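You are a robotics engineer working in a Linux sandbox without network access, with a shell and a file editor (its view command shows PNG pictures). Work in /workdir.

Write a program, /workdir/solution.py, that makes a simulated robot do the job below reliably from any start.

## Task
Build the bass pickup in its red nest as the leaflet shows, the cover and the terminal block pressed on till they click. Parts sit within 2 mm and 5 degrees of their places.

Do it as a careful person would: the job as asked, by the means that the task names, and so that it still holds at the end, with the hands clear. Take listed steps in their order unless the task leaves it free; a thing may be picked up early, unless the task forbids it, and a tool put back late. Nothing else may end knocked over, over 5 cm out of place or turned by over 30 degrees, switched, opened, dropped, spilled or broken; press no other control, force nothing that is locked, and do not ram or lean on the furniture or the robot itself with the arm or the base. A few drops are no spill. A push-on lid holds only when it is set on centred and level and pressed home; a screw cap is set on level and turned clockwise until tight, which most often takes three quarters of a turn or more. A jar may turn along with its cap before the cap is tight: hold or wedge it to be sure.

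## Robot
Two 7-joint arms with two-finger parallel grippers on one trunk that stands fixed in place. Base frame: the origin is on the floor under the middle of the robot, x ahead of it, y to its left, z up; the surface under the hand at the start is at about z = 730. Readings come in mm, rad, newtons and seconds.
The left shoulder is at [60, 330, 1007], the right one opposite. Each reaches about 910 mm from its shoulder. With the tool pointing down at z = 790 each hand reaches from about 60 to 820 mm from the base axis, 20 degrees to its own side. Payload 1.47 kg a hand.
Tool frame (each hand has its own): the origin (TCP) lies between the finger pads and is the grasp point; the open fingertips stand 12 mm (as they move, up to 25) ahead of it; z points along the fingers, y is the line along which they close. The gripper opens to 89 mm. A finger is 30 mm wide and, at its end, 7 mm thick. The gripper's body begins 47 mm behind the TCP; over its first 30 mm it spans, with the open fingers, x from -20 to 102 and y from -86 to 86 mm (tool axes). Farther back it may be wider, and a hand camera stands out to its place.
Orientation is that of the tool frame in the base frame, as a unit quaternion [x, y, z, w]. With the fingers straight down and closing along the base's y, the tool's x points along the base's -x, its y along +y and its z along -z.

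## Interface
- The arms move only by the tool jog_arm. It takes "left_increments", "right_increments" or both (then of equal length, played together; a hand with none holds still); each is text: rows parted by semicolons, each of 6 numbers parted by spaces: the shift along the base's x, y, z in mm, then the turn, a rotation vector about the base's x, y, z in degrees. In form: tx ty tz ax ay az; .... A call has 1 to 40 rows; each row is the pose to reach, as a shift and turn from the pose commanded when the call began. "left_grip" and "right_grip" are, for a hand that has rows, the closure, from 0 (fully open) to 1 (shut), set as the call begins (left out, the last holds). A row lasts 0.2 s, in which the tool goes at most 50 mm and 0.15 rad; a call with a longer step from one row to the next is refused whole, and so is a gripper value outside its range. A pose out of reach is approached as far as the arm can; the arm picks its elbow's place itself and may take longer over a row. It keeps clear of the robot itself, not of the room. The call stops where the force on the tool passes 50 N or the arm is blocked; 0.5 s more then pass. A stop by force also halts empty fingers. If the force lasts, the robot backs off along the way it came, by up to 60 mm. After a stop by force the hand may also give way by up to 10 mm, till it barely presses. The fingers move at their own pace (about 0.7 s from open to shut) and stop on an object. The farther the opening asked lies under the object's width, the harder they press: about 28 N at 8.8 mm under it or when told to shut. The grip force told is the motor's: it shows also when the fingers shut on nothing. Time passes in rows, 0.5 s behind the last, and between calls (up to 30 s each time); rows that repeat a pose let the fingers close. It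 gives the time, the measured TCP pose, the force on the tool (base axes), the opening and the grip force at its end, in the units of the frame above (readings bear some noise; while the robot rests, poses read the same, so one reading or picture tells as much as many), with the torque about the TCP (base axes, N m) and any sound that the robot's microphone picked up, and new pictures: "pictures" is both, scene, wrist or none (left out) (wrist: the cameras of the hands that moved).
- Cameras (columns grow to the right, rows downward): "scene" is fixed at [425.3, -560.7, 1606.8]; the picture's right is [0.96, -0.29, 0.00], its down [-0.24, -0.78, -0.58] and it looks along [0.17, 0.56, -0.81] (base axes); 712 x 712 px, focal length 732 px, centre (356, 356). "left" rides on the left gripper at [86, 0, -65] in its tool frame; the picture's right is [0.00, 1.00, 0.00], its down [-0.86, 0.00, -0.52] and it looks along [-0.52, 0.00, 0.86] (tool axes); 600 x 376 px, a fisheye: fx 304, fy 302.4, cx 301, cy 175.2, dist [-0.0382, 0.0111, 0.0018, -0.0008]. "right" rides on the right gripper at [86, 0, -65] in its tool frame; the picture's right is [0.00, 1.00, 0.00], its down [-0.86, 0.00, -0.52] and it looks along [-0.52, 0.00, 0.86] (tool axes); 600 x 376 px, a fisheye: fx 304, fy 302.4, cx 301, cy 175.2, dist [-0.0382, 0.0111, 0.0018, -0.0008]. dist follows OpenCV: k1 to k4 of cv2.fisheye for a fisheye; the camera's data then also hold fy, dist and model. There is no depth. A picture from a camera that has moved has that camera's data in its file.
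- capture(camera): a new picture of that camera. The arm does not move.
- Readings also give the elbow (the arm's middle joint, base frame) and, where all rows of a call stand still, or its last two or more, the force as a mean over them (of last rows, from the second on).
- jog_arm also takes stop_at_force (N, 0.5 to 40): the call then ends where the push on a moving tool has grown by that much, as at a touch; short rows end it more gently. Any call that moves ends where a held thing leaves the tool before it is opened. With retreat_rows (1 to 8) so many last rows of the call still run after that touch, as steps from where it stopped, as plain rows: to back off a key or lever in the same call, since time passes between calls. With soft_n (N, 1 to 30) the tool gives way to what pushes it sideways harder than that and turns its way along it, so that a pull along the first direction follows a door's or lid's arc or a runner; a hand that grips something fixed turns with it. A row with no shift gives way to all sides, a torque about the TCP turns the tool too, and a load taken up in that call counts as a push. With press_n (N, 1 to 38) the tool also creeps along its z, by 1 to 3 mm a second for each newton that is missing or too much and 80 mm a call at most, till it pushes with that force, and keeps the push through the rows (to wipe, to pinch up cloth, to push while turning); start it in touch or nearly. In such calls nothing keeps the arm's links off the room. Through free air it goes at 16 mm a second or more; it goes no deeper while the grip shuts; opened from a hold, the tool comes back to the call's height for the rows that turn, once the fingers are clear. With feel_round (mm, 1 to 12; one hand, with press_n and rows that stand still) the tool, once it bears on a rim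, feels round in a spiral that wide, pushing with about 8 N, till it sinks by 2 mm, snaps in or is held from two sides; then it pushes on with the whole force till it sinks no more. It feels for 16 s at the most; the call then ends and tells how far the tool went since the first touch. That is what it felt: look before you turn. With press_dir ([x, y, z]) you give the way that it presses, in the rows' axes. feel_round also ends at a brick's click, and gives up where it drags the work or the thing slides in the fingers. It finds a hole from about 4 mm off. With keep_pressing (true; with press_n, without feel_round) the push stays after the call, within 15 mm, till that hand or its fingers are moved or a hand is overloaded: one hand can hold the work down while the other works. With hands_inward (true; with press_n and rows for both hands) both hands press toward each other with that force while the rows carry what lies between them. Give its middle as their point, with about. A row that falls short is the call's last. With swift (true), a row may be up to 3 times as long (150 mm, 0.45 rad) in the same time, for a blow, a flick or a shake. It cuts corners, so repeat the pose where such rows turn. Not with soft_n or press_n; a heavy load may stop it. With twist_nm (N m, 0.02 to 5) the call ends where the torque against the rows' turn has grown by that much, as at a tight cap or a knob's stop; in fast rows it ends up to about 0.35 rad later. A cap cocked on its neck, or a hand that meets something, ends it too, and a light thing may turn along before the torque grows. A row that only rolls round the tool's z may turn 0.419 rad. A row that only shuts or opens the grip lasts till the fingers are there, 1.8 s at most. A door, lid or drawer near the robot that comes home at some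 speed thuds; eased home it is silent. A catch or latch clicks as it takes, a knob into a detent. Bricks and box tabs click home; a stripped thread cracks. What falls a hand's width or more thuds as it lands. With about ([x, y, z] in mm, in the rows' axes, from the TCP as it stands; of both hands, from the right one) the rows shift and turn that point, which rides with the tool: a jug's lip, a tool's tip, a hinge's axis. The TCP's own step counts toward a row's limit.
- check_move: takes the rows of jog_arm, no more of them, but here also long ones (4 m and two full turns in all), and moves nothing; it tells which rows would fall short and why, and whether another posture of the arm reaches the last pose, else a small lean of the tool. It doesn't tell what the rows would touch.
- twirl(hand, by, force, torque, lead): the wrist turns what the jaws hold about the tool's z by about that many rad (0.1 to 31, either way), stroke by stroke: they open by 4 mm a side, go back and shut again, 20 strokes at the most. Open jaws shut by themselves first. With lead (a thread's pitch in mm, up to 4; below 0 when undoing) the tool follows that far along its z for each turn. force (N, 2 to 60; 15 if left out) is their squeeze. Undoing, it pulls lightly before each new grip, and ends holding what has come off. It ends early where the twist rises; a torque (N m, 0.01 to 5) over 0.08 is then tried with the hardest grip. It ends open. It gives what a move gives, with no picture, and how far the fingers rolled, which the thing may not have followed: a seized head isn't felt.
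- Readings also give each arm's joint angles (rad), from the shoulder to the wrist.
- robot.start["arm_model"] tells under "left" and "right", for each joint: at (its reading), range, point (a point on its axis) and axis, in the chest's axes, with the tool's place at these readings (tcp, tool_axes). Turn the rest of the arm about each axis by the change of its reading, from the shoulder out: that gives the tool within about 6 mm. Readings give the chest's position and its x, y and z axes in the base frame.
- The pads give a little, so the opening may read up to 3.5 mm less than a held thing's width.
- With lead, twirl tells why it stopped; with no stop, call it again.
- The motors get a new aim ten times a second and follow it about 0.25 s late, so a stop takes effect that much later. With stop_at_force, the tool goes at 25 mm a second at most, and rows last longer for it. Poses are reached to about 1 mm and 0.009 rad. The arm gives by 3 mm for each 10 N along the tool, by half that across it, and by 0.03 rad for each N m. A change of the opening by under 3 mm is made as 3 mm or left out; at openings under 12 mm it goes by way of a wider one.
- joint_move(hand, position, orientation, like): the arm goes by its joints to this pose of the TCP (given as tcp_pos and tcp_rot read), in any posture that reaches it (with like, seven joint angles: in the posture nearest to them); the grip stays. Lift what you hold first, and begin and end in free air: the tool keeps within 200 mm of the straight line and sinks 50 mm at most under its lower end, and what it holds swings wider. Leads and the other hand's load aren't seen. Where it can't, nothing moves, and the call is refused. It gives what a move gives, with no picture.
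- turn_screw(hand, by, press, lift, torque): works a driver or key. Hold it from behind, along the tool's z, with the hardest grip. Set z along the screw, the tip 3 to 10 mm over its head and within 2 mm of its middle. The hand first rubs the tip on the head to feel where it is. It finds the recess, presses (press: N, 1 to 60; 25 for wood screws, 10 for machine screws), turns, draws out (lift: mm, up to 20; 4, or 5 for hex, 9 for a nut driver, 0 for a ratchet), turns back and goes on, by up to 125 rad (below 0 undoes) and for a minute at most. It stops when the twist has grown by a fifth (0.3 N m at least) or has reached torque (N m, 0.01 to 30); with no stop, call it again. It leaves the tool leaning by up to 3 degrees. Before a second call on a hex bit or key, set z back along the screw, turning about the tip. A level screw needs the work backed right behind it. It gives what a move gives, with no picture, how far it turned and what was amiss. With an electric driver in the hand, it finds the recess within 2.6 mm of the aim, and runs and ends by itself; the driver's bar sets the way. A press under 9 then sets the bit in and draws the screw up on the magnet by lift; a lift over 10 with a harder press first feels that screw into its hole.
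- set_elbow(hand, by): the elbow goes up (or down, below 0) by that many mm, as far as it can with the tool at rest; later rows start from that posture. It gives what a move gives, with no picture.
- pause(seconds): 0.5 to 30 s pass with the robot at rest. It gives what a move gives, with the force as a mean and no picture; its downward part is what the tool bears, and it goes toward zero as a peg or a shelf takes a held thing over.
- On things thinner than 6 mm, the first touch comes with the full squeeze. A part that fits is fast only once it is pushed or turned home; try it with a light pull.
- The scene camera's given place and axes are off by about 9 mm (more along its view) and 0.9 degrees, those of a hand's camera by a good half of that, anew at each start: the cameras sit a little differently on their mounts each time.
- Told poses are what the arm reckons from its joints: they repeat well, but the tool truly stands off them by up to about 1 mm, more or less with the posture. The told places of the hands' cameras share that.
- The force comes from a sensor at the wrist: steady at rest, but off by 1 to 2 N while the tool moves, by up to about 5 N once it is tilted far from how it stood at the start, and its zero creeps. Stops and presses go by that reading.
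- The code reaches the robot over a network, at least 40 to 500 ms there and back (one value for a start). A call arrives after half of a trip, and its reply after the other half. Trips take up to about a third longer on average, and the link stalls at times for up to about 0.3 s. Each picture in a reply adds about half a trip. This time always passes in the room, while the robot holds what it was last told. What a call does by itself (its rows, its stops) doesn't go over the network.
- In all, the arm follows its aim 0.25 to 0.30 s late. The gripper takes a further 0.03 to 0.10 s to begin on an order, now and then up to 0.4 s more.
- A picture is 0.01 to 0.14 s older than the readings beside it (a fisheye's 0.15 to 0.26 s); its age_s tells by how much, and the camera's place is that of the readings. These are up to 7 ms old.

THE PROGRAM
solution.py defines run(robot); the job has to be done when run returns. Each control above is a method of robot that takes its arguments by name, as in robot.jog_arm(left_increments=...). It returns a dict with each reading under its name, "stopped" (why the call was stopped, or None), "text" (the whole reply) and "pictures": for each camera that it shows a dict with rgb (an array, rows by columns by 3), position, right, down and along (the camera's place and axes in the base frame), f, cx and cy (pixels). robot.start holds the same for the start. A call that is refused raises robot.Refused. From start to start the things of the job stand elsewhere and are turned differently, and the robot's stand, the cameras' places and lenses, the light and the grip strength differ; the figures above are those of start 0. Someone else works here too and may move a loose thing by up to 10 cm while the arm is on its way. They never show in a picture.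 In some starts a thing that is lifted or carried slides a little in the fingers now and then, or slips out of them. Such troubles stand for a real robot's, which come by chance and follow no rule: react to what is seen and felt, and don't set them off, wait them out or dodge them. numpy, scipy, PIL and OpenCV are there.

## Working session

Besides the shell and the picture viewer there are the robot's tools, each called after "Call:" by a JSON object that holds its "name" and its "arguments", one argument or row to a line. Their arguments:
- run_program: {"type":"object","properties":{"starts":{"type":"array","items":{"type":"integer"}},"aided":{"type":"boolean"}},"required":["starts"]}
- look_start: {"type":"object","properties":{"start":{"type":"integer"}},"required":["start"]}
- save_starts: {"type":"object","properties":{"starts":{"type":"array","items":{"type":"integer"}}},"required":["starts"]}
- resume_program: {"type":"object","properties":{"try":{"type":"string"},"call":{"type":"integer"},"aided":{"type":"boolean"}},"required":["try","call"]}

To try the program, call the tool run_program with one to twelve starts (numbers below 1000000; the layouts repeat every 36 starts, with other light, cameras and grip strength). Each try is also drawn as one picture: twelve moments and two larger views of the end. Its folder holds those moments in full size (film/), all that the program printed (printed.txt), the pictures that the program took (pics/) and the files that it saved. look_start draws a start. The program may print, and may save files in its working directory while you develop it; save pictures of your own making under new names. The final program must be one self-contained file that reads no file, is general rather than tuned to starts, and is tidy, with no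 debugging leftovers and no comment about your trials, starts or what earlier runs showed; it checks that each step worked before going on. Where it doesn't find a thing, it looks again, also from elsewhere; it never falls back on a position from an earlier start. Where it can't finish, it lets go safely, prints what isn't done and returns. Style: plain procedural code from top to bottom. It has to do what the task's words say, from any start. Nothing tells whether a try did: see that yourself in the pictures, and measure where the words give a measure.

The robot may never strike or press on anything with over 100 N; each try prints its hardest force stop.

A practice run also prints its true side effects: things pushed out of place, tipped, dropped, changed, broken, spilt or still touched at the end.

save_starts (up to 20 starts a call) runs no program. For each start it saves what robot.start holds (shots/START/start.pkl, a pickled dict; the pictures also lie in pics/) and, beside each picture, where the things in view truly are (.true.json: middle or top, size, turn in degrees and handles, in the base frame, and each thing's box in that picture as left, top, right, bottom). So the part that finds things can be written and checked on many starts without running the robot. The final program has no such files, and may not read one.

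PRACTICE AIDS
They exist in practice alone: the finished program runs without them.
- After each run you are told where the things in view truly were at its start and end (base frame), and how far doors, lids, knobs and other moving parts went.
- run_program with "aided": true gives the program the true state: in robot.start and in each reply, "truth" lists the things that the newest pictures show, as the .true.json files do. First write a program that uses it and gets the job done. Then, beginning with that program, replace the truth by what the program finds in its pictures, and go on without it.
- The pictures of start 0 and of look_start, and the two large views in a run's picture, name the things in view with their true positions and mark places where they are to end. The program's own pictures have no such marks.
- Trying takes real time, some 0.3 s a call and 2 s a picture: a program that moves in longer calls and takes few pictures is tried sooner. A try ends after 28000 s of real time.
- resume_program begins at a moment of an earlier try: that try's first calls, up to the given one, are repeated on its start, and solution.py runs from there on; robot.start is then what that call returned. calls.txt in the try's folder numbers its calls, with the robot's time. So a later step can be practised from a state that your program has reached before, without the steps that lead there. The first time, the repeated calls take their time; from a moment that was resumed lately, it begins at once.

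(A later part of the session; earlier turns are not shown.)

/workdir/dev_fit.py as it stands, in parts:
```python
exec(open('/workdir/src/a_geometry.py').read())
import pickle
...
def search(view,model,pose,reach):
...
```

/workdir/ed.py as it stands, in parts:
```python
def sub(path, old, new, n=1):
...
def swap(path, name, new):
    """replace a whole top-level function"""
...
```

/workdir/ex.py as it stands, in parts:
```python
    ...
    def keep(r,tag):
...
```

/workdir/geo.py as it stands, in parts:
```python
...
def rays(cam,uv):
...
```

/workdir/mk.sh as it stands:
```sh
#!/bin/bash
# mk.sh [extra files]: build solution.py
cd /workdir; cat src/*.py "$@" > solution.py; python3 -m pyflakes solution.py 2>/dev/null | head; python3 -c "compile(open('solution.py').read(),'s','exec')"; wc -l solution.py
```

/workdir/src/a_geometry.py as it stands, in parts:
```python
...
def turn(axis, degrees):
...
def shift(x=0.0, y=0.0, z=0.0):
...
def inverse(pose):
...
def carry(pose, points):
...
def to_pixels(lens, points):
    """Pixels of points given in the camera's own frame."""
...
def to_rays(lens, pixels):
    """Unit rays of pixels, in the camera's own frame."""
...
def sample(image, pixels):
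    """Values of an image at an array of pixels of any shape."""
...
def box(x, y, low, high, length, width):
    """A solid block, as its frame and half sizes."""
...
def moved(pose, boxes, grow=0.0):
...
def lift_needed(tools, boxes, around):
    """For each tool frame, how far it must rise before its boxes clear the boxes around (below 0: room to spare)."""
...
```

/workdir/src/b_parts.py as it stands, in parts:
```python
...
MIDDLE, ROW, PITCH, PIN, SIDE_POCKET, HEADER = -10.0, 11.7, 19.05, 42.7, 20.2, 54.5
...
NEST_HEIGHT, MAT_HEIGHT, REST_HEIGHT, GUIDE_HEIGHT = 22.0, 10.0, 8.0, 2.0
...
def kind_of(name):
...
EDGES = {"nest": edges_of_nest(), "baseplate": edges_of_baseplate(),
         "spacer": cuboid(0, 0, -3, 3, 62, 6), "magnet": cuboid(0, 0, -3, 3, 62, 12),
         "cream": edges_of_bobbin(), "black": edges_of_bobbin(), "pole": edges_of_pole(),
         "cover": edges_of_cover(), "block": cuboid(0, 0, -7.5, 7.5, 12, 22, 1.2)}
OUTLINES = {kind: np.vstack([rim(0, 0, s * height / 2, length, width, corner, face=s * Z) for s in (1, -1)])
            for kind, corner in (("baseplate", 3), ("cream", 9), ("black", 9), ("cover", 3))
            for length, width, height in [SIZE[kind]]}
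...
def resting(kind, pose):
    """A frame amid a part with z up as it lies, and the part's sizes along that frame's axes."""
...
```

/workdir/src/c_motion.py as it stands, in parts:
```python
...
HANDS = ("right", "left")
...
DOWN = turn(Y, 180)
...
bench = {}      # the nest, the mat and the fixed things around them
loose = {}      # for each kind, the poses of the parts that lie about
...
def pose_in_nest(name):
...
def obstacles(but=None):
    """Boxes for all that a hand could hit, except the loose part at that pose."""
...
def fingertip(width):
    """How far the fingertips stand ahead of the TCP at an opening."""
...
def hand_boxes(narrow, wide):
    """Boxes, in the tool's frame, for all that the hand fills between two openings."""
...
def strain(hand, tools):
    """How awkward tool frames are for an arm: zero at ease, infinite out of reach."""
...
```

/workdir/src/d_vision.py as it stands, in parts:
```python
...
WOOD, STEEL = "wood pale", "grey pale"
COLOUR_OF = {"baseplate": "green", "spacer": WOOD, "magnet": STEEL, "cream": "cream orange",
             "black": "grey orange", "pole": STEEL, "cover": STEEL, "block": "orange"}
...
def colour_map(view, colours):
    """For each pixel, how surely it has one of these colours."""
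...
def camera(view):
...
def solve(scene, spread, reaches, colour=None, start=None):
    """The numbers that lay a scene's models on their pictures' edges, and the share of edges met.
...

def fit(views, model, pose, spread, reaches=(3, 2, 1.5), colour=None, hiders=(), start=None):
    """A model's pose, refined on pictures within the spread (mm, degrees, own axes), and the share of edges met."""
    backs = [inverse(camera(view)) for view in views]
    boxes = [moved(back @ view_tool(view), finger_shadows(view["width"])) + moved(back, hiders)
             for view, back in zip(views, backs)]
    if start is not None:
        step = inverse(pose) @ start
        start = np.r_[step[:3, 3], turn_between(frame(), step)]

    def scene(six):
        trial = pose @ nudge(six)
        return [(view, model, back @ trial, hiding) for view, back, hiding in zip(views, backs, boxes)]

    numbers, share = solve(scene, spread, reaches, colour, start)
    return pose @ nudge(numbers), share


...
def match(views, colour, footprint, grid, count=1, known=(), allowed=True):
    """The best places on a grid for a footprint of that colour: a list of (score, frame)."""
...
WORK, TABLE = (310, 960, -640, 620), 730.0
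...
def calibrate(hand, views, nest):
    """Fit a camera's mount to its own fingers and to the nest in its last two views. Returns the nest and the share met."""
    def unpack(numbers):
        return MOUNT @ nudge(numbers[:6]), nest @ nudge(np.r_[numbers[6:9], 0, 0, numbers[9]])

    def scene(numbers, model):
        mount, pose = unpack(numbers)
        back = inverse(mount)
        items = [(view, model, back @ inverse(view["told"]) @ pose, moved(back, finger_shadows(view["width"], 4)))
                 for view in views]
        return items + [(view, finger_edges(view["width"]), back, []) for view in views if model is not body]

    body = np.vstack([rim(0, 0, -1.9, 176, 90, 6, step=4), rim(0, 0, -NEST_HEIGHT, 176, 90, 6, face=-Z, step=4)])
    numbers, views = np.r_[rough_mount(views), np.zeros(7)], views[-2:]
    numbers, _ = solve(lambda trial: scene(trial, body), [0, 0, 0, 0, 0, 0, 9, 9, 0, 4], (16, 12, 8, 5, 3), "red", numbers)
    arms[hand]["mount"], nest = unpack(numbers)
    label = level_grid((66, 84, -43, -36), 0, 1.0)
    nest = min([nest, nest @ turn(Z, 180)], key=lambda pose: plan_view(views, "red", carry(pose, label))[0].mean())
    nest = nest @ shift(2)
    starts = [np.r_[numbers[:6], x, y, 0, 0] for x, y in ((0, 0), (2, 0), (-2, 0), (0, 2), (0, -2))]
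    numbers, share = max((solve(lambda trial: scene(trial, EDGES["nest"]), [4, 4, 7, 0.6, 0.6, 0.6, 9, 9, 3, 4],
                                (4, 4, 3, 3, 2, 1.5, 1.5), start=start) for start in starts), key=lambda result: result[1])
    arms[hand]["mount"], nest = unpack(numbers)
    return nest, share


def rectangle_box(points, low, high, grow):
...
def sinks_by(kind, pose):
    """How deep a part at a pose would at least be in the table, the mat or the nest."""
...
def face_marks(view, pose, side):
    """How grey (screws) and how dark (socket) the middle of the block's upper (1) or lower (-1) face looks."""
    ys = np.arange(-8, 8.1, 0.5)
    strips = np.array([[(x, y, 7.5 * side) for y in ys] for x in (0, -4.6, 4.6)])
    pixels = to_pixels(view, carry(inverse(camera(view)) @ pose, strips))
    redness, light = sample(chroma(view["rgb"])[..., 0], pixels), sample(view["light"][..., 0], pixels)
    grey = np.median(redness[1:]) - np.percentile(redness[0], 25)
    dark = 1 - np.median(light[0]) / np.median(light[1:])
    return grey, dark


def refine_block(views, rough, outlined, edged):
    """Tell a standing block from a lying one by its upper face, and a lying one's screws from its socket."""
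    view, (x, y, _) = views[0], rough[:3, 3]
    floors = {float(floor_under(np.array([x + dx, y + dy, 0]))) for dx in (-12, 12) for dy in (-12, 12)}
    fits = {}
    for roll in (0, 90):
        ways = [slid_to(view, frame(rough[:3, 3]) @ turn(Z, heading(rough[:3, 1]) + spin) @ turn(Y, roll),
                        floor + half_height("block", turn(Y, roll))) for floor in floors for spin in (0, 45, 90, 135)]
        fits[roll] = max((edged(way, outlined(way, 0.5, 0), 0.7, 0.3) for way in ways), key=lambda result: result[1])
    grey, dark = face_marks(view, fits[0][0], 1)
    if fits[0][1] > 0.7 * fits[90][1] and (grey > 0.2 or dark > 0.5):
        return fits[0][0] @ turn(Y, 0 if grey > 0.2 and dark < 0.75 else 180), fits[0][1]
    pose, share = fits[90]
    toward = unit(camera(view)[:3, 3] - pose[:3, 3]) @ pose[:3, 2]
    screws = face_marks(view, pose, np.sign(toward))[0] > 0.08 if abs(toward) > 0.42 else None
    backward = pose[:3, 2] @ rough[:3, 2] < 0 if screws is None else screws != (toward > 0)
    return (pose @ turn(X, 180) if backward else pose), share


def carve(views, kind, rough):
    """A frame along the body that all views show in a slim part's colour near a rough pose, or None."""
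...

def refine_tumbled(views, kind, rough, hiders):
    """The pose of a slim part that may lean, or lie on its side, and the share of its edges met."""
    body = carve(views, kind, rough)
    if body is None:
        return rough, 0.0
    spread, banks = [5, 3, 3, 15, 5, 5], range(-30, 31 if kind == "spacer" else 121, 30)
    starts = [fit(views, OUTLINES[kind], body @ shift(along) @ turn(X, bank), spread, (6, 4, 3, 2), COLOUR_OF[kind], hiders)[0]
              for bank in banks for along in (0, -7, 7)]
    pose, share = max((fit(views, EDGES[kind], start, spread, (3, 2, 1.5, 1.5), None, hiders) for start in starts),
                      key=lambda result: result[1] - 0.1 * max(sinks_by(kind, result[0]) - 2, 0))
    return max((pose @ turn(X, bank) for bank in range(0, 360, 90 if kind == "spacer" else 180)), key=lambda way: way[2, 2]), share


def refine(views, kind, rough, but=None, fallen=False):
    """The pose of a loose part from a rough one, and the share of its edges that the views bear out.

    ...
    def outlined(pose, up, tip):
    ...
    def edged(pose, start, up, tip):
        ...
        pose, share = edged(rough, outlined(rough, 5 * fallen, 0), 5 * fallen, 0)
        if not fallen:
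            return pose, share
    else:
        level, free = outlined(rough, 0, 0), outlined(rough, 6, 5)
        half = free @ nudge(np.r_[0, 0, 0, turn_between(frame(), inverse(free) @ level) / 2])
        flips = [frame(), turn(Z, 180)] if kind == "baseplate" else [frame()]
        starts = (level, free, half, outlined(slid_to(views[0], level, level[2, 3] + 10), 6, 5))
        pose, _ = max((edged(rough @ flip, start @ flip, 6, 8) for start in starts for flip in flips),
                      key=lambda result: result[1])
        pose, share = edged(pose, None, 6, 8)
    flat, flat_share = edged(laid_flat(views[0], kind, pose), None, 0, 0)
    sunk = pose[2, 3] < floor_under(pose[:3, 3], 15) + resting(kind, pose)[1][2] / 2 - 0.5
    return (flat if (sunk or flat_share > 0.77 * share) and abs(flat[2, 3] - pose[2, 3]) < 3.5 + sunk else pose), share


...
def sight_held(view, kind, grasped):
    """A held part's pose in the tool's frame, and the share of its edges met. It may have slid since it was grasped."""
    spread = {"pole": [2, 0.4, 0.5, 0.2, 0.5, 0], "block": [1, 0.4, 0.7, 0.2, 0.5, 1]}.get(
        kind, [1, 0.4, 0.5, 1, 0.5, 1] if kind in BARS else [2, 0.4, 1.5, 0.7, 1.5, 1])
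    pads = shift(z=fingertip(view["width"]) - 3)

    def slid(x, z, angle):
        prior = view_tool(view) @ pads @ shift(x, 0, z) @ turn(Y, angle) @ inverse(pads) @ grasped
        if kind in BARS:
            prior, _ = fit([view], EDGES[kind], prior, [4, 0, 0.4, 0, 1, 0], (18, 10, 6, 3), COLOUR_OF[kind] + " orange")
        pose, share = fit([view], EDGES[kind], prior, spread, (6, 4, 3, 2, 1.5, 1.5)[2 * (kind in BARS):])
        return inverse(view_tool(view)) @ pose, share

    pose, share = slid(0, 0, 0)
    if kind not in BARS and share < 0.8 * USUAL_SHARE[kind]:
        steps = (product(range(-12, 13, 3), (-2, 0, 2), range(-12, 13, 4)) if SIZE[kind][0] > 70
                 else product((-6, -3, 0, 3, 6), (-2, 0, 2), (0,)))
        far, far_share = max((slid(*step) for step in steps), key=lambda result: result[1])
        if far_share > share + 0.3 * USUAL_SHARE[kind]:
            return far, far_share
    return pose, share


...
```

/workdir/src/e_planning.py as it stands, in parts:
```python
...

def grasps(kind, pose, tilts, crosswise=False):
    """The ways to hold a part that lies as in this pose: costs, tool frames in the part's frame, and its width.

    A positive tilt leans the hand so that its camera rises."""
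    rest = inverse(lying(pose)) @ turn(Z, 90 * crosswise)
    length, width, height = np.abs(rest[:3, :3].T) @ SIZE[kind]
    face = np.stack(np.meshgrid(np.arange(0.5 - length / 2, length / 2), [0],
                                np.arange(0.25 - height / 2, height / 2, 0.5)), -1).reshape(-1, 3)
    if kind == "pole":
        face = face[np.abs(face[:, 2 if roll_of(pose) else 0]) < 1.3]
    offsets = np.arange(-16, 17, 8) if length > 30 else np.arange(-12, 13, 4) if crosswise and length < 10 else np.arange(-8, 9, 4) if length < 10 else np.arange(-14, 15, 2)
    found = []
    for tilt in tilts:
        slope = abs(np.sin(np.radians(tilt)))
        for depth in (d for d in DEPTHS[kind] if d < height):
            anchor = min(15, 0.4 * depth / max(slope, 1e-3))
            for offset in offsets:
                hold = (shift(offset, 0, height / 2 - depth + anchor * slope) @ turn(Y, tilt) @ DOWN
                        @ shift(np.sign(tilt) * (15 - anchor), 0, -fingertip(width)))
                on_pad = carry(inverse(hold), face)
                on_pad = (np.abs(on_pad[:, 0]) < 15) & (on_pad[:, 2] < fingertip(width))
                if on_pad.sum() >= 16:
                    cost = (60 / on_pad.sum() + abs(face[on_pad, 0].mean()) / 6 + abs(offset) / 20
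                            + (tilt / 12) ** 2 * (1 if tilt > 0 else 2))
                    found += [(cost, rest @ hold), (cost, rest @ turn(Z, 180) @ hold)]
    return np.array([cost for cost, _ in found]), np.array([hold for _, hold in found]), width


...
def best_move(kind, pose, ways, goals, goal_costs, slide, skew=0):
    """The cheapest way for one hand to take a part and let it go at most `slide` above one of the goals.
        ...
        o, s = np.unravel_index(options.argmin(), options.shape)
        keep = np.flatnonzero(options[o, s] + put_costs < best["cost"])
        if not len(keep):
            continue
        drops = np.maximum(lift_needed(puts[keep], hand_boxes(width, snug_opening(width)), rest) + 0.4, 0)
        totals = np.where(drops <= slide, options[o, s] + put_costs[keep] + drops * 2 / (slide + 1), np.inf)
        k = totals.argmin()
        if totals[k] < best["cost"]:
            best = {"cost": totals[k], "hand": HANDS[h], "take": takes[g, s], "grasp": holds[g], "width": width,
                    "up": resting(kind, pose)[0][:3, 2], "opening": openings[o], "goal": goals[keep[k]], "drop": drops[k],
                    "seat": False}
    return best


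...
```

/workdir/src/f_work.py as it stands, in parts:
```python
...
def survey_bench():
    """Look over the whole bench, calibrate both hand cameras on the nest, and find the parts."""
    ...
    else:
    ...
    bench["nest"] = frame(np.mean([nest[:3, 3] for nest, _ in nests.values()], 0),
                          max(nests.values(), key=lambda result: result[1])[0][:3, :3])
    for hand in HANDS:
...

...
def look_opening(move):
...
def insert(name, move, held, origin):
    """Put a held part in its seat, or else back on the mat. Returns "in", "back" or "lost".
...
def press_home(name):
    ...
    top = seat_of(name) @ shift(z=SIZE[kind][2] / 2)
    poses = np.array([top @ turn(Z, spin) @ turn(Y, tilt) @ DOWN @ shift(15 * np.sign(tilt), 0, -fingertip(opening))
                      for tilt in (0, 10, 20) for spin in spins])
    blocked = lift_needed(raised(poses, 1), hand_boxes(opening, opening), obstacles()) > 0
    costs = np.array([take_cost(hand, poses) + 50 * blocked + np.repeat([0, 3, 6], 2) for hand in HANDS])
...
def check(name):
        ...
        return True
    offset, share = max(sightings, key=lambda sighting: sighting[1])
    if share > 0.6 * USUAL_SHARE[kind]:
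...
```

```bash
cd /workdir && ./mk.sh && awk 'length>120 {print FILENAME":"FNR": "$0}' src/*.py; python3 - <<'EOF'
import re
s=open('/workdir/solution.py').read()
names=re.findall(r'^def (\w+)',s,re.M)+[n.strip() for l in re.findall(r'^([A-Za-z_][\w, ]*) = ',s,re.M) for n in l.split(',')]
print([n for n in names if len(re.findall(r'\b%s\b'%n,s))<2])
EOF
```

```text
1964 solution.py
src/d_vision.py:261:     """Fit a camera's mount to its own fingers and to the nest in its last two views. Returns the nest and the share met."""
src/d_vision.py:274:     numbers, _ = solve(lambda trial: scene(trial, body), [0, 0, 0, 0, 0, 0, 9, 9, 0, 4], (16, 12, 8, 5, 3), "red", numbers)
src/d_vision.py:281:                                 (4, 4, 3, 3, 2, 1.5, 1.5), start=start) for start in starts), key=lambda result: result[1])
src/d_vision.py:329:     bench["floors"] = [box(650, 0, level - 200, level - MAT_HEIGHT, 1400, 2400), rectangle_box(mat, level - MAT_HEIGHT, level, 11)]
src/d_vision.py:348:         bench["racks"] += [rest for pose in loose[kind] if pose[2, 3] > level + REST_HEIGHT for rest in moved(pose, rests)]
src/d_vision.py:401:         for score, pose in match(views, COLOUR_OF[kind], footprint, grid, count, known, allowed) if allowed.any() else ():
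src/d_vision.py:422:     """The pose that a view shows at the same place, lying flat on the table, the mat or a rest, whichever is nearest."""
src/d_vision.py:491:     starts = [fit(views, OUTLINES[kind], body @ shift(along) @ turn(X, bank), spread, (6, 4, 3, 2), COLOUR_OF[kind], hiders)[0]
src/d_vision.py:495:     return max((pose @ turn(X, bank) for bank in range(0, 360, 90 if kind == "spacer" else 180)), key=lambda way: way[2, 2]), share
src/d_vision.py:621:     pose, _ = fit([view], EDGES[kind_of(guide)], mend @ pose_in_nest(guide), [0.3, 0.3, 0.2, 0.05, 0.05, 0.2], (2, 1.5, 1.5),
src/d_vision.py:635:             prior, _ = fit([view], EDGES[kind], prior, [4, 0, 0.4, 0, 1, 0], (18, 10, 6, 3), COLOUR_OF[kind] + " orange")
src/d_vision.py:658:     return sample(colour_map(view, WOOD), to_pixels(view, carry(inverse(camera(view)) @ pose, strips))).mean(1).max() > 0.79
src/d_vision.py:666:     spread = {"pole": [0.3, 0.3, 5, 0, 0, 0], "spacer": [4, 2, 3, 1, 3, 3], "magnet": [4, 2, 3, 8, 3, 3]}.get(kind, [0.7, 0.7, 4, 1, 3, 1])
src/d_vision.py:669:         starts = [fit(views, OUTLINES[kind], start, spread, (18, 10, 5, 3), COLOUR_OF[kind], hiders)[0] for start in starts]
src/e_planning.py:35:     offsets = np.arange(-16, 17, 8) if length > 30 else np.arange(-12, 13, 4) if crosswise and length < 10 else np.arange(-8, 9, 4) if length < 10 else np.arange(-14, 15, 2)
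src/e_planning.py:101:                     "up": resting(kind, pose)[0][:3, 2], "opening": openings[o], "goal": goals[keep[k]], "drop": drops[k],
src/e_planning.py:182:             moves += [best_move(kind, pose, (hold_costs, shift(MIDDLE + end, 0, 10) @ holds, width), goals, costs + 3, 1.0)
src/e_planning.py:231:     fingers = np.array([shift(-back, aside) @ turn(Z, spin) @ turn(Y, tilt) @ DOWN @ shift(15 * np.sign(tilt), 0, -fingertip(0))
src/f_work.py:41:     places = [(x, y * side, TABLE) for side in (1, -1) for x, y in ((520, 0), (520, 200), (560, 400), (780, 330), (740, 110))]
src/f_work.py:90:         if strain(move["hand"], pose) < np.inf and lift_needed(pose[None], hand_boxes(12, look_opening(move)), obstacles())[0] < -5:
src/f_work.py:153:     """Touch a bar's top with a fingertip, if there is room. Returns the grasp at the height felt, or None if it isn't there."""
['to_rays']
```

```bash
cd /workdir && grep -ln "to_rays" *.py | head; python3 - <<'EOF'
import sys,re; sys.path.insert(0,'/workdir')
from ed import *
s=open('/workdir/src/a_geometry.py').read()
open('/workdir/rays.py','w').write(re.search(r'^def to_rays.*?(?=^def )',s,re.S|re.M).group(0))
swap('a_geometry.py','to_rays','')
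D='d_vision.py'
sub(D,'''Fit a camera's mount to its own fingers and to the nest in its last two views. Returns the nest and the share met."""''',
 '''Fit a camera's mount to its fingers and to the nest in its last two views. Returns the nest and its share."""''')
sub(D,'''    numbers, _ = solve(lambda trial: scene(trial, body), [0, 0, 0, 0, 0, 0, 9, 9, 0, 4], (16, 12, 8, 5, 3), "red", numbers)
''','''    numbers, _ = solve(lambda trial: scene(trial, body), [0] * 6 + [9, 9, 0, 4], (16, 12, 8, 5, 3), "red", numbers)
''')
sub(D,'''    numbers, share = max((solve(lambda trial: scene(trial, EDGES["nest"]), [4, 4, 7, 0.6, 0.6, 0.6, 9, 9, 3, 4],
                                (4, 4, 3, 3, 2, 1.5, 1.5), start=start) for start in starts), key=lambda result: result[1])
''','''    numbers, share = best_of(solve(lambda trial: scene(trial, EDGES["nest"]), [4, 4, 7, 0.6, 0.6, 0.6, 9, 9, 3, 4],
                                   (4, 4, 3, 3, 2, 1.5, 1.5), start=start) for start in starts)
''')
sub(D,'''def fit(views, model,''','''def best_of(fits):
    return max(fits, key=lambda result: result[1])


def fit(views, model,''')
sub(D,'''    bench["floors"] = [box(650, 0, level - 200, level - MAT_HEIGHT, 1400, 2400), rectangle_box(mat, level - MAT_HEIGHT, level, 11)]
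''','''    bench["floors"] = [box(650, 0, level - 200, level - MAT_HEIGHT, 1400, 2400),
                       rectangle_box(mat, level - MAT_HEIGHT, level, 11)]
''')
sub(D,'''        bench["racks"] += [rest for pose in loose[kind] if pose[2, 3] > level + REST_HEIGHT for rest in moved(pose, rests)]
''','''        for pose in loose[kind]:
            bench["racks"] += moved(pose, rests) if pose[2, 3] > level + REST_HEIGHT else []
''')
sub(D,'''        for score, pose in match(views, COLOUR_OF[kind], footprint, grid, count, known, allowed) if allowed.any() else ():
            found.append(''','''        matches = match(views, COLOUR_OF[kind], footprint, grid, count, known, allowed) if allowed.any() else []
        for score, pose in matches:
            found.append(''')
sub(D,'''lying flat on the table, the mat or a rest, whichever is nearest."""''','''lying flat on the nearest of table, mat and rests."""''')
swap(D,'refine_tumbled','''
def refine_tumbled(views, kind, rough, hiders):
    """The pose of a slim part that may lean, or lie on its side, and the share of its edges met."""
    body = carve(views, kind, rough)
    if body is None:
        return rough, 0.0
    spread, fits = [5, 3, 3, 15, 5, 5], []
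    for bank, along in product(range(-30, 31 if kind == "spacer" else 121, 30), (0, -7, 7)):
        start = body @ shift(along) @ turn(X, bank)
        start, _ = fit(views, OUTLINES[kind], start, spread, (6, 4, 3, 2), COLOUR_OF[kind], hiders)
        fits.append(fit(views, EDGES[kind], start, spread, (3, 2, 1.5, 1.5), None, hiders))
    pose, share = max(fits, key=lambda result: result[1] - 0.1 * max(sinks_by(kind, result[0]) - 2, 0))
    alike = [pose @ turn(X, bank) for bank in range(0, 360, 90 if kind == "spacer" else 180)]
    return max(alike, key=lambda way: way[2, 2]), share
''')
sub(D,'''        fits[roll] = max((edged(way, outlined(way, 0.5, 0), 0.7, 0.3) for way in ways), key=lambda result: result[1])
''','''        fits[roll] = best_of(edged(way, outlined(way, 0.5, 0), 0.7, 0.3) for way in ways)
''')
sub(D,'''        pose, _ = max((edged(rough @ flip, start @ flip, 6, 8) for start in starts for flip in flips),
                      key=lambda result: result[1])
''','''        pose, _ = best_of(edged(rough @ flip, start @ flip, 6, 8) for start in starts for flip in flips)
''')
sub(D,'''    pose, _ = fit([view], EDGES[kind_of(guide)], mend @ pose_in_nest(guide), [0.3, 0.3, 0.2, 0.05, 0.05, 0.2], (2, 1.5, 1.5),
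                  hiders=hiders''','''    pose, _ = fit([view], EDGES[kind_of(guide)], mend @ pose_in_nest(guide), [0.3, 0.3, 0.2, 0.05, 0.05, 0.2],
                  (2, 1.5, 1.5), hiders=hiders''')
sub(D,'''            prior, _ = fit([view], EDGES[kind], prior, [4, 0, 0.4, 0, 1, 0], (18, 10, 6, 3), COLOUR_OF[kind] + " orange")
''','''            colour = COLOUR_OF[kind] + " orange"
            prior, _ = fit([view], EDGES[kind], prior, [4, 0, 0.4, 0, 1, 0], (18, 10, 6, 3), colour)
''')
sub(D,'''max((slid(*step) for step in steps), key=lambda result: result[1])''','''best_of(slid(*step) for step in steps)''')
sub(D,'''    return sample(colour_map(view, WOOD), to_pixels(view, carry(inverse(camera(view)) @ pose, strips))).mean(1).max() > 0.79
''','''    pixels = to_pixels(view, carry(inverse(camera(view)) @ pose, strips))
    return sample(colour_map(view, WOOD), pixels).mean(1).max() > 0.79
''')
sub(D,'''    spread = {"pole": [0.3, 0.3, 5, 0, 0, 0], "spacer": [4, 2, 3, 1, 3, 3], "magnet": [4, 2, 3, 8, 3, 3]}.get(kind, [0.7, 0.7, 4, 1, 3, 1])
''','''    spread = {"pole": [0.3, 0.3, 5, 0, 0, 0], "spacer": [4, 2, 3, 1, 3, 3],
              "magnet": [4, 2, 3, 8, 3, 3]}.get(kind, [0.7, 0.7, 4, 1, 3, 1])
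''')
sub(D,'''        starts = [fit(views, OUTLINES[kind], start, spread, (18, 10, 5, 3), COLOUR_OF[kind], hiders)[0] for start in starts]
    pose, share = max((fit(views, model, seat, spread, (4, 3, 2, 1.5, 1.5), None, hiders, start) for start in starts),
                      key=lambda result: result[1])
''','''        starts = [fit(views, OUTLINES[kind], start, spread, (18, 10, 5, 3), COLOUR_OF[kind], hiders)[0]
                  for start in starts]
    pose, share = best_of(fit(views, model, seat, spread, (4, 3, 2, 1.5, 1.5), None, hiders, start) for start in starts)
''')
E='e_planning.py'
sub(E,'''    offsets = np.arange(-16, 17, 8) if length > 30 else np.arange(-12, 13, 4) if crosswise and length < 10 else np.arange(-8, 9, 4) if length < 10 else np.arange(-14, 15, 2)
''','''    farthest, step = (16, 8) if length > 30 else (14, 2) if length >= 10 else (12 if crosswise else 8, 4)
''')
sub(E,'for offset in offsets:','for offset in range(-farthest, farthest + 1, step):')
sub(E,'''            best = {"cost": totals[k], "hand": HANDS[h], "take": takes[g, s], "grasp": holds[g], "width": width,
                    "up": resting(kind, pose)[0][:3, 2], "opening": openings[o], "goal": goals[keep[k]], "drop": drops[k],
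                    "seat": False}
''','''            best = {"cost": totals[k], "hand": HANDS[h], "take": takes[g, s], "up": resting(kind, pose)[0][:3, 2],
                    "opening": openings[o], "grasp": holds[g], "width": width,
                    "goal": goals[keep[k]], "drop": drops[k], "seat": False}
''')
sub(E,'''            moves += [best_move(kind, pose, (hold_costs, shift(MIDDLE + end, 0, 10) @ holds, width), goals, costs + 3, 1.0)
                      for end in (PIN, -PIN)]
''','''            by_pins = [(hold_costs, shift(MIDDLE + end, 0, 10) @ holds, width) for end in (PIN, -PIN)]
            moves += [best_move(kind, pose, ways, goals, costs + 3, 1.0) for ways in by_pins]
''')
sub(E,'''    fingers = np.array([shift(-back, aside) @ turn(Z, spin) @ turn(Y, tilt) @ DOWN @ shift(15 * np.sign(tilt), 0, -fingertip(0))
                        for back, aside, spin, tilt in ways])
''','''    fingers = np.array([shift(-back, aside) @ on_fingertips(spin, tilt, 0) for back, aside, spin, tilt in ways])
''')
sub(E,'''def grasps(kind,''','''def on_fingertips(spin, tilt, opening):
    """The tool frame that has the lowest edge of the fingertips at the origin."""
    return turn(Z, spin) @ turn(Y, tilt) @ DOWN @ shift(15 * np.sign(tilt), 0, -fingertip(opening))


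def grasps(kind,''')
F='f_work.py'
sub(F,'''    poses = np.array([top @ turn(Z, spin) @ turn(Y, tilt) @ DOWN @ shift(15 * np.sign(tilt), 0, -fingertip(opening))
                      for tilt in (0, 10, 20) for spin in spins])
''','''    poses = np.array([top @ on_fingertips(spin, tilt, opening) for tilt in (0, 10, 20) for spin in spins])
''')
sub(F,'''    places = [(x, y * side, TABLE) for side in (1, -1) for x, y in ((520, 0), (520, 200), (560, 400), (780, 330), (740, 110))]
''','''    places = [(x, y * side, TABLE) for side in (1, -1)
              for x, y in ((520, 0), (520, 200), (560, 400), (780, 330), (740, 110))]
''')
sub(F,'''        if strain(move["hand"], pose) < np.inf and lift_needed(pose[None], hand_boxes(12, look_opening(move)), obstacles())[0] < -5:
''','''        clear = lift_needed(pose[None], hand_boxes(12, look_opening(move)), obstacles())[0] < -5
        if clear and strain(move["hand"], pose) < np.inf:
''')
sub(F,'''Touch a bar's top with a fingertip, if there is room. Returns the grasp at the height felt, or None if it isn't there."""''','''Touch a bar's top with a fingertip, if there is room. Returns the grasp at the height felt, or None."""''')
sub(F,'''                          max(nests.values(), key=lambda result: result[1])[0][:3, :3])''','''                          best_of(nests.values())[0][:3, :3])''')
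sub(F,'''max(sightings, key=lambda sighting: sighting[1])''','''best_of(sightings)''')
EOF
cat lib.py | head -12; awk 'length>120 {print FILENAME":"FNR}' src/*.py; ./mk.sh dbg.py; timeout 500 python3 t_plan.py 5 9 13 16 17 23 | cut -c1-330
```

```text
solution.py
import glob as _g
exec(''.join(open(f).read() for f in sorted(_g.glob('/workdir/src/*.py'))))
np.set_printoptions(precision=2, suppress=True, linewidth=200)
def truth_kind(t):
    for w,k in (('baseplate','baseplate'),('magnet','magnet'),('spacer','spacer'),('black','black'),('cream','cream'),('pole','pole'),('cover','cover'),('block','block')):
        if w in t['name']: return k
2051 solution.pyTraceback (most recent call last):
  File "/workdir/t_plan.py", line 24, in <module>
    world_from_truth(truth(s)); dry(s)
    ^^^^^^^^^^^^^^^^
NameError: name 'world_from_truth' is not defined
```

```bash
cd /workdir && cat mk.sh && wc -l src/* solution.py && ls runs | tail -5
```

```text
#!/bin/bash
# mk.sh [extra files]: build solution.py
cd /workdir; cat src/*.py "$@" > solution.py; python3 -m pyflakes solution.py 2>/dev/null | head; python3 -c "compile(open('solution.py').read(),'s','exec')"; wc -l solution.py
   195 src/a_geometry.py
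   124 src/b_parts.py
   274 src/c_motion.py
   684 src/d_vision.py
   256 src/e_planning.py
   433 src/f_work.py
  2051 solution.py
  4017 total
027_start219
027_start220
027_start225
027_start229
027_start231
```

```bash
cd /workdir && cat src/a_geometry.py src/b_parts.py
```

```text
from itertools import product

import cv2
import numpy as np
from scipy import ndimage
from scipy.spatial.transform import Rotation

X, Y, Z = np.eye(3)


# ---------------------------------------------------------------- frames (4 x 4, mm)

def frame(place=(0, 0, 0), axes=None):
    pose = np.eye(4)
    pose[:3, 3] = place
    if axes is not None:
        pose[:3, :3] = axes
    return pose


def turn(axis, degrees):
    return frame(axes=cv2.Rodrigues(np.asarray(axis, float) * np.radians(degrees))[0])


def shift(x=0.0, y=0.0, z=0.0):
    return frame((x, y, z))


def inverse(pose):
    return frame(-pose[:3, :3].T @ pose[:3, 3], pose[:3, :3].T)


def carry(pose, points):
    return np.asarray(points, float) @ pose[:3, :3].T + pose[:3, 3]


def nudge(six):
    """The frame of a shift (mm) and a rotation vector (degrees)."""
    return frame(six[:3], cv2.Rodrigues(np.radians(np.asarray(six[3:6], float)))[0])


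def turn_between(start, goal):
    """Rotation vector (degrees, base axes) that takes one frame's axes to another's."""
    return np.degrees(Rotation.from_matrix(goal[:3, :3] @ start[:3, :3].T).as_rotvec())


def unit(vectors):
    vectors = np.asarray(vectors, float)
    return vectors / (np.linalg.norm(vectors, axis=-1, keepdims=True) + 1e-12)


def heading(direction):
    return np.degrees(np.arctan2(direction[1], direction[0]))


def lean(direction):
    """Degrees between a direction and straight up."""
    return np.degrees(np.arccos(np.clip(unit(direction)[2], -1, 1)))


# ---------------------------------------------------------------- lenses

def to_pixels(lens, points):
    """Pixels of points given in the camera's own frame."""
    x, y, z = points[..., 0], points[..., 1], points[..., 2]
    if lens["dist"] is None:
        scale = 1 / np.maximum(z, 1e-6)
    else:
        radius = np.hypot(x, y) + 1e-9
        angle = np.arctan2(radius, z)
        square, (k1, k2, k3, k4) = np.minimum(angle, 1.5) ** 2, lens["dist"]
        scale = angle * (1 + square * (k1 + square * (k2 + square * (k3 + square * k4)))) / radius
    return np.stack([lens["cx"] + lens["fx"] * scale * x, lens["cy"] + lens["fy"] * scale * y], -1)


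def sample(image, pixels):
    """Values of an image at an array of pixels of any shape."""
    flat = np.clip(pixels, -5, 5000).reshape(-1, 2).astype(np.float32)
    count = len(flat)
    flat = np.concatenate([flat, np.zeros((-count % 1024 or 1024, 2), np.float32)]).reshape(-1, 1024, 2)
    values = cv2.remap(image, flat, None, cv2.INTER_LINEAR, borderMode=cv2.BORDER_REPLICATE)
    return values.reshape(-1, *image.shape[2:])[:count].reshape(*pixels.shape[:-1], *image.shape[2:])


# ---------------------------------------------------------------- edge models
# An edge model is an array with one row for each sample: its place, the edge's
# direction, the normals of the two faces that meet there, and, for the flank
# of a rod, the rod's signed radius.

def edge(start, end, face_a, face_b, step=2.0, radius=0.0):
    start, end = np.asarray(start, float), np.asarray(end, float)
    count = max(2, int(np.linalg.norm(end - start) / step + 0.37))
    places = start + (end - start) * ((np.arange(count) + 0.5) / count)[:, None]
    rest = np.r_[unit(end - start), face_a, face_b, radius]
    return np.hstack([places, np.tile(rest, (count, 1))])


def arc(x, y, z, radius, face=Z, outward=1, span=(0, 360), count=20):
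    angles = np.radians(span[0] + (span[1] - span[0]) * (np.arange(count) + 0.5) / count)
    spokes = np.stack([np.cos(angles), np.sin(angles), np.zeros(count)], 1)
    return np.hstack([spokes * radius + (x, y, z), np.cross(Z, spokes), np.tile(face, (count, 1)),
                      spokes * outward, np.zeros((count, 1))])


def rim(x, y, z, length, width, corner=0.0, face=Z, outward=1, step=2.0):
    """The outline of a level rectangle with rounded corners."""
    a, b = length / 2, width / 2
    clip = max(corner, 0.6)
    pieces = []
    for s in (1, -1):
        pieces.append(edge((x - a + clip, y + s * b, z), (x + a - clip, y + s * b, z), face, Y * s * outward, step))
        pieces.append(edge((x + s * a, y - b + clip, z), (x + s * a, y + b - clip, z), face, X * s * outward,
                           min(step, width / 6)))
    if corner > 2.5:
        for k, (sx, sy) in enumerate(((1, 1), (-1, 1), (-1, -1), (1, -1))):
            pieces.append(arc(x + sx * (a - corner), y + sy * (b - corner), z, corner, face, outward,
                              (90 * k, 90 * k + 90), 8 if corner > 7 else 3))
    return np.vstack(pieces)


def rod(x, y, low, high, radius, step=1.5):
    return np.vstack([edge((x, y, low), (x, y, high), Z, -Z, step, s * radius) for s in (1, -1)])


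def cuboid(x, y, low, high, length, width, step=2.0):
    posts = [edge((x + sx * length / 2, y + sy * width / 2, low + 0.5),
                  (x + sx * length / 2, y + sy * width / 2, high - 0.5), X * sx, Y * sy, step)
             for sx in (1, -1) for sy in (1, -1)]
    return np.vstack([rim(x, y, high, length, width, step=step),
                      rim(x, y, low, length, width, face=-Z, step=step), *posts])


def cube_faces():
    """The outlines of the six faces of a cube that spans -1 to 1, as rows of points."""
    run, ones = np.linspace(-1, 1, 8), np.ones(8)
    square = np.stack([np.r_[run, ones, -run, -ones], np.r_[-ones, run, ones, -run], np.ones(32)], 1)
    return np.array([np.roll(square * side, axis, 1) for side in (1, -1) for axis in range(3)])


CUBE_FACES = cube_faces()


def box(x, y, low, high, length, width):
    """A solid block, as its frame and half sizes."""
    return shift(x, y, (low + high) / 2), np.array([length, width, high - low]) / 2


def moved(pose, boxes, grow=0.0):
    return [(pose @ centre, half + grow) for centre, half in boxes]


def hidden(eye, points, boxes):
    """Which points have one of the boxes between them and the eye."""
    result = np.zeros(len(points), bool)
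    for centre, half in boxes:
        back = inverse(centre)
        origin = carry(back, eye)
        way = carry(back, points) - origin
        way[np.abs(way) < 1e-9] = 1e-9
        near, far = (-half - origin) / way, (half - origin) / way
        enter, leave = np.minimum(near, far).max(1), np.maximum(near, far).min(1)
        result |= (enter < leave) & (enter < 1) & (leave > 0)
    return result


def gap_to(points, boxes):
    """Distance of each point from the nearest box, negative inside it."""
    result = np.full(len(points), 1e3)
    for centre, half in boxes:
        over = np.abs(carry(inverse(centre), points)) - half
        result = np.minimum(result, np.linalg.norm(np.maximum(over, 0), axis=1) + np.minimum(over.max(1), 0))
    return result


def lift_needed(tools, boxes, around):
    """For each tool frame, how far it must rise before its boxes clear the boxes around (below 0: room to spare)."""
    placed = tools[:, None] @ np.array([centre for centre, _ in boxes])
    halves = np.array([half for _, half in boxes])
    stands, sizes = np.array([centre for centre, _ in around]), np.array([half for _, half in around])
    extents = (np.abs(placed[..., :3, :3]) @ halves[..., None])[..., 0]
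    spans = (np.abs(stands[:, :3, :3]) @ sizes[..., None])[..., 0]
    apart = placed[:, :, None, :3, 3] - stands[:, :3, 3]
    apart[..., :2] = np.abs(apart[..., :2])
    n, b, m = np.nonzero((apart < extents[:, :, None] + spans + (0, 0, 20)).all(-1))
    own, other = placed[n, b, :3, :3], stands[m, :3, :3]
    a, c = own.transpose(0, 2, 1), other.transpose(0, 2, 1)
    axes = np.concatenate([a, c, np.cross(a[:, :, None], c[:, None]).reshape(-1, 9, 3)], 1)
    touch = np.abs(axes @ own) @ halves[b, :, None] + np.abs(axes @ other) @ sizes[m, :, None] + 1e-4
    offset = axes @ (placed[n, b, :3, 3] - stands[m, :3, 3])[..., None]
    rate = np.where(np.abs(axes[..., 2:]) < 1e-9, 1e-9, axes[..., 2:])
    first, second = ((-touch - offset) / rate)[..., 0], ((touch - offset) / rate)[..., 0]
    low, high = np.minimum(first, second).max(1), np.maximum(first, second).min(1)
    result = np.full(len(tools), -20.0)
    np.maximum.at(result, n[low < high], high[low < high])
    return result


# ---------------------------------------------------------------- the parts
# A part's frame lies in the middle of its body, with z up as the part sits in the
# pickup. The jaws take it across y. The nest's frame lies on its top, amid its guides,
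# with x toward the header's end.

SIZE = {"baseplate": (126.4, 54, 5), "spacer": (62, 6, 6), "magnet": (62, 12, 6),
        "cream": (95, 22, 13), "black": (95, 22, 13), "pole": (9, 9, 22),
        "cover": (101.5, 52.2, 19.4), "block": (12, 22, 15), "pair of pins": (3, 26.4, 15)}
MIDDLE, ROW, PITCH, PIN, SIDE_POCKET, HEADER = -10.0, 11.7, 19.05, 42.7, 20.2, 54.5
HOLES = [(k - 1.5) * PITCH for k in range(4)]
NEST_HEIGHT, MAT_HEIGHT, REST_HEIGHT, GUIDE_HEIGHT = 22.0, 10.0, 8.0, 2.0

# The leaflet's steps: each part's name and its seat (the baseplate's on the nest, the others' on the baseplate).
SEATS = {"baseplate": shift(0, 0, 2.5),
         "spacer 1": shift(MIDDLE, SIDE_POCKET, 3.2), "spacer 2": shift(MIDDLE, -SIDE_POCKET, 3.2),
         "magnet": shift(MIDDLE, 0, 3.2),
         "cream bobbin": shift(MIDDLE, ROW, 13), "black bobbin": shift(MIDDLE, -ROW, 13),
         **{f"pole {k + 1}": shift(MIDDLE + HOLES[k % 4], ROW if k < 4 else -ROW, 13.5) for k in range(8)},
         "cover": shift(MIDDLE, 0, 12.2), "block": shift(HEADER, 0, 10)}

# How far above its seat a part first meets what guides it, and from how high it may slide home alone.
ENTRY = {"baseplate": 2.5, "spacer": 2.5, "magnet": 2.5, "cream": 11.5, "black": 11.5,
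         "pole": 16.5, "cover": 16.5, "block": 7.0}
SLIDE = {"baseplate": 0.5, "spacer": 1.1, "magnet": 0.6, "cream": 6.5, "black": 6.5,
         "pole": 10.0, "cover": 0.0, "block": 0.0}
# How far above its seat a part may stop and yet surely be in its guides; the flat ones are always felt in.
SURELY_IN = {"cream": 3.0, "black": 3.0, "pole": 3.5, "cover": 3.0, "block": 1.5}
FEEL_FORCE = {"cover": 10, "block": 22}
SPACER_WIDTH = 6.05    # a spacer is higher than wide: in jaws that read more than this, it lies on its side
BARS, CLICKING = ("spacer", "magnet"), ("cover", "block")


def kind_of(name):
    return name.split()[0]


def edges_of_nest():
    guides = [rim(s * 67, 0, 1.8, 6, 40) for s in (1, -1)]
    guides += [rim(s * 55.7, t * 30.8, 1.8, 13.5, 6) for s in (1, -1) for t in (1, -1)]
    return np.vstack([rim(-2, 0, -1.9, 176, 90, 6, step=3), *guides])


def edges_of_baseplate():
    length, width, _ = SIZE["baseplate"]
    pieces = [rim(0, 0, 2.5, length, width, 3), rim(0, 0, -2.5, length, width, 3, face=-Z),
              cuboid(HEADER, 0, 2.5, 9.5, 5, 15, 1.2), rim(MIDDLE, 0, 2.5, 63.2, 13.1, outward=-1, step=3)]
    for s in (1, -1):
        pieces.append(rim(MIDDLE, s * SIDE_POCKET, 2.5, 63.2, 7, outward=-1, step=3))
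        pieces += [rod(MIDDLE + t * PIN, s * ROW, 3.5, 14.5, 1.5) for t in (1, -1)]
    return np.vstack(pieces)


def edges_of_bobbin():
    return np.vstack([rim(0, 0, 6.5, 95, 22, 9), rim(0, 0, -6.5, 95, 22, 9, face=-Z),
                      *[arc(x, 0, 6.5, 5, outward=-1) for x in HOLES],
                      *[arc(s * PIN, 0, 6.5, 2, outward=-1, count=8) for s in (1, -1)]])


def edges_of_cover():
    length, width, height = SIZE["cover"]
    return np.vstack([rim(0, 0, height / 2, length, width, 3), rim(0, 0, -height / 2, length, width, 3, face=-Z),
                      *[arc(x, s * ROW, height / 2, 5.5, outward=-1, count=16) for x in HOLES for s in (1, -1)]])


def edges_of_pole():
    return np.vstack([arc(0, 0, 11, 4, count=24), arc(0, 0, -11, 4, face=-Z, count=24), rod(0, 0, -9.5, 9.5, 4.5)])


EDGES = {"nest": edges_of_nest(), "baseplate": edges_of_baseplate(),
         "spacer": cuboid(0, 0, -3, 3, 62, 6), "magnet": cuboid(0, 0, -3, 3, 62, 12),
         "cream": edges_of_bobbin(), "black": edges_of_bobbin(), "pole": edges_of_pole(),
         "cover": edges_of_cover(), "block": cuboid(0, 0, -7.5, 7.5, 12, 22, 1.2)}

OUTLINES = {kind: np.vstack([rim(0, 0, s * height / 2, length, width, corner, face=s * Z) for s in (1, -1)])
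            for kind, corner in (("baseplate", 3), ("cream", 9), ("black", 9), ("cover", 3))
            for length, width, height in [SIZE[kind]]}
OUTLINES.update({kind: EDGES[kind] for kind in ("spacer", "magnet", "pole", "block")})
OUTLINES["disc"] = arc(0, 0, 11, 4.2, count=32)
OUTLINES["disc"][:, 9:12] -= 1.5 * Z

SOLIDS = {kind: [(frame(), np.array(size) / 2)] for kind, size in SIZE.items()}
SOLIDS["baseplate"] += [box(HEADER, 0, 2.5, 9.5, 5, 15)]
SOLIDS["baseplate"] += [box(MIDDLE + t * PIN, s * ROW, 2.5, 17.5, 3, 3) for s in (1, -1) for t in (1, -1)]
SOLIDS["nest"] = [box(-2, 0, -NEST_HEIGHT, 0, 176, 90), *[box(s * 67, 0, 0, GUIDE_HEIGHT, 6, 40) for s in (1, -1)],
                  *[box(s * 55.7, t * 30.8, 0, GUIDE_HEIGHT, 13.5, 6) for s in (1, -1) for t in (1, -1)]]


def spins_of(kind):
    """The turns about its own z that leave a part looking the same."""
    step = {"baseplate": 360, "pole": 15}.get(kind, 180)
    return np.array([turn(Z, angle) for angle in range(0, 360, step)])


def is_slim(kind):
    return SIZE[kind][0] > 4 * SIZE[kind][1]


def on_side(pose):
    return abs(pose[2, 1]) > 0.85


def roll_of(pose):
    """How many degrees a part is rolled about its y, away from upright, to the nearest quarter turn."""
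    return 0 if on_side(pose) else int(90 * round(np.degrees(np.arctan2(-pose[2, 0], pose[2, 2])) / 90)) % 360


def lying(pose):
    """The quarter turns by which a part lies away from upright."""
    return turn(X, 90 * np.sign(pose[2, 1])) if on_side(pose) else turn(Y, roll_of(pose))


def resting(kind, pose):
    """A frame amid a part with z up as it lies, and the part's sizes along that frame's axes."""
    return pose @ inverse(lying(pose)), np.abs(lying(pose)[:3, :3]) @ SIZE[kind]


def corners_of(kind):
    return np.array(list(product((-0.5, 0.5), repeat=3))) * SIZE[kind]


def half_height(kind, pose):
    return np.abs(pose[2, :3]) @ SIZE[kind] / 2
```

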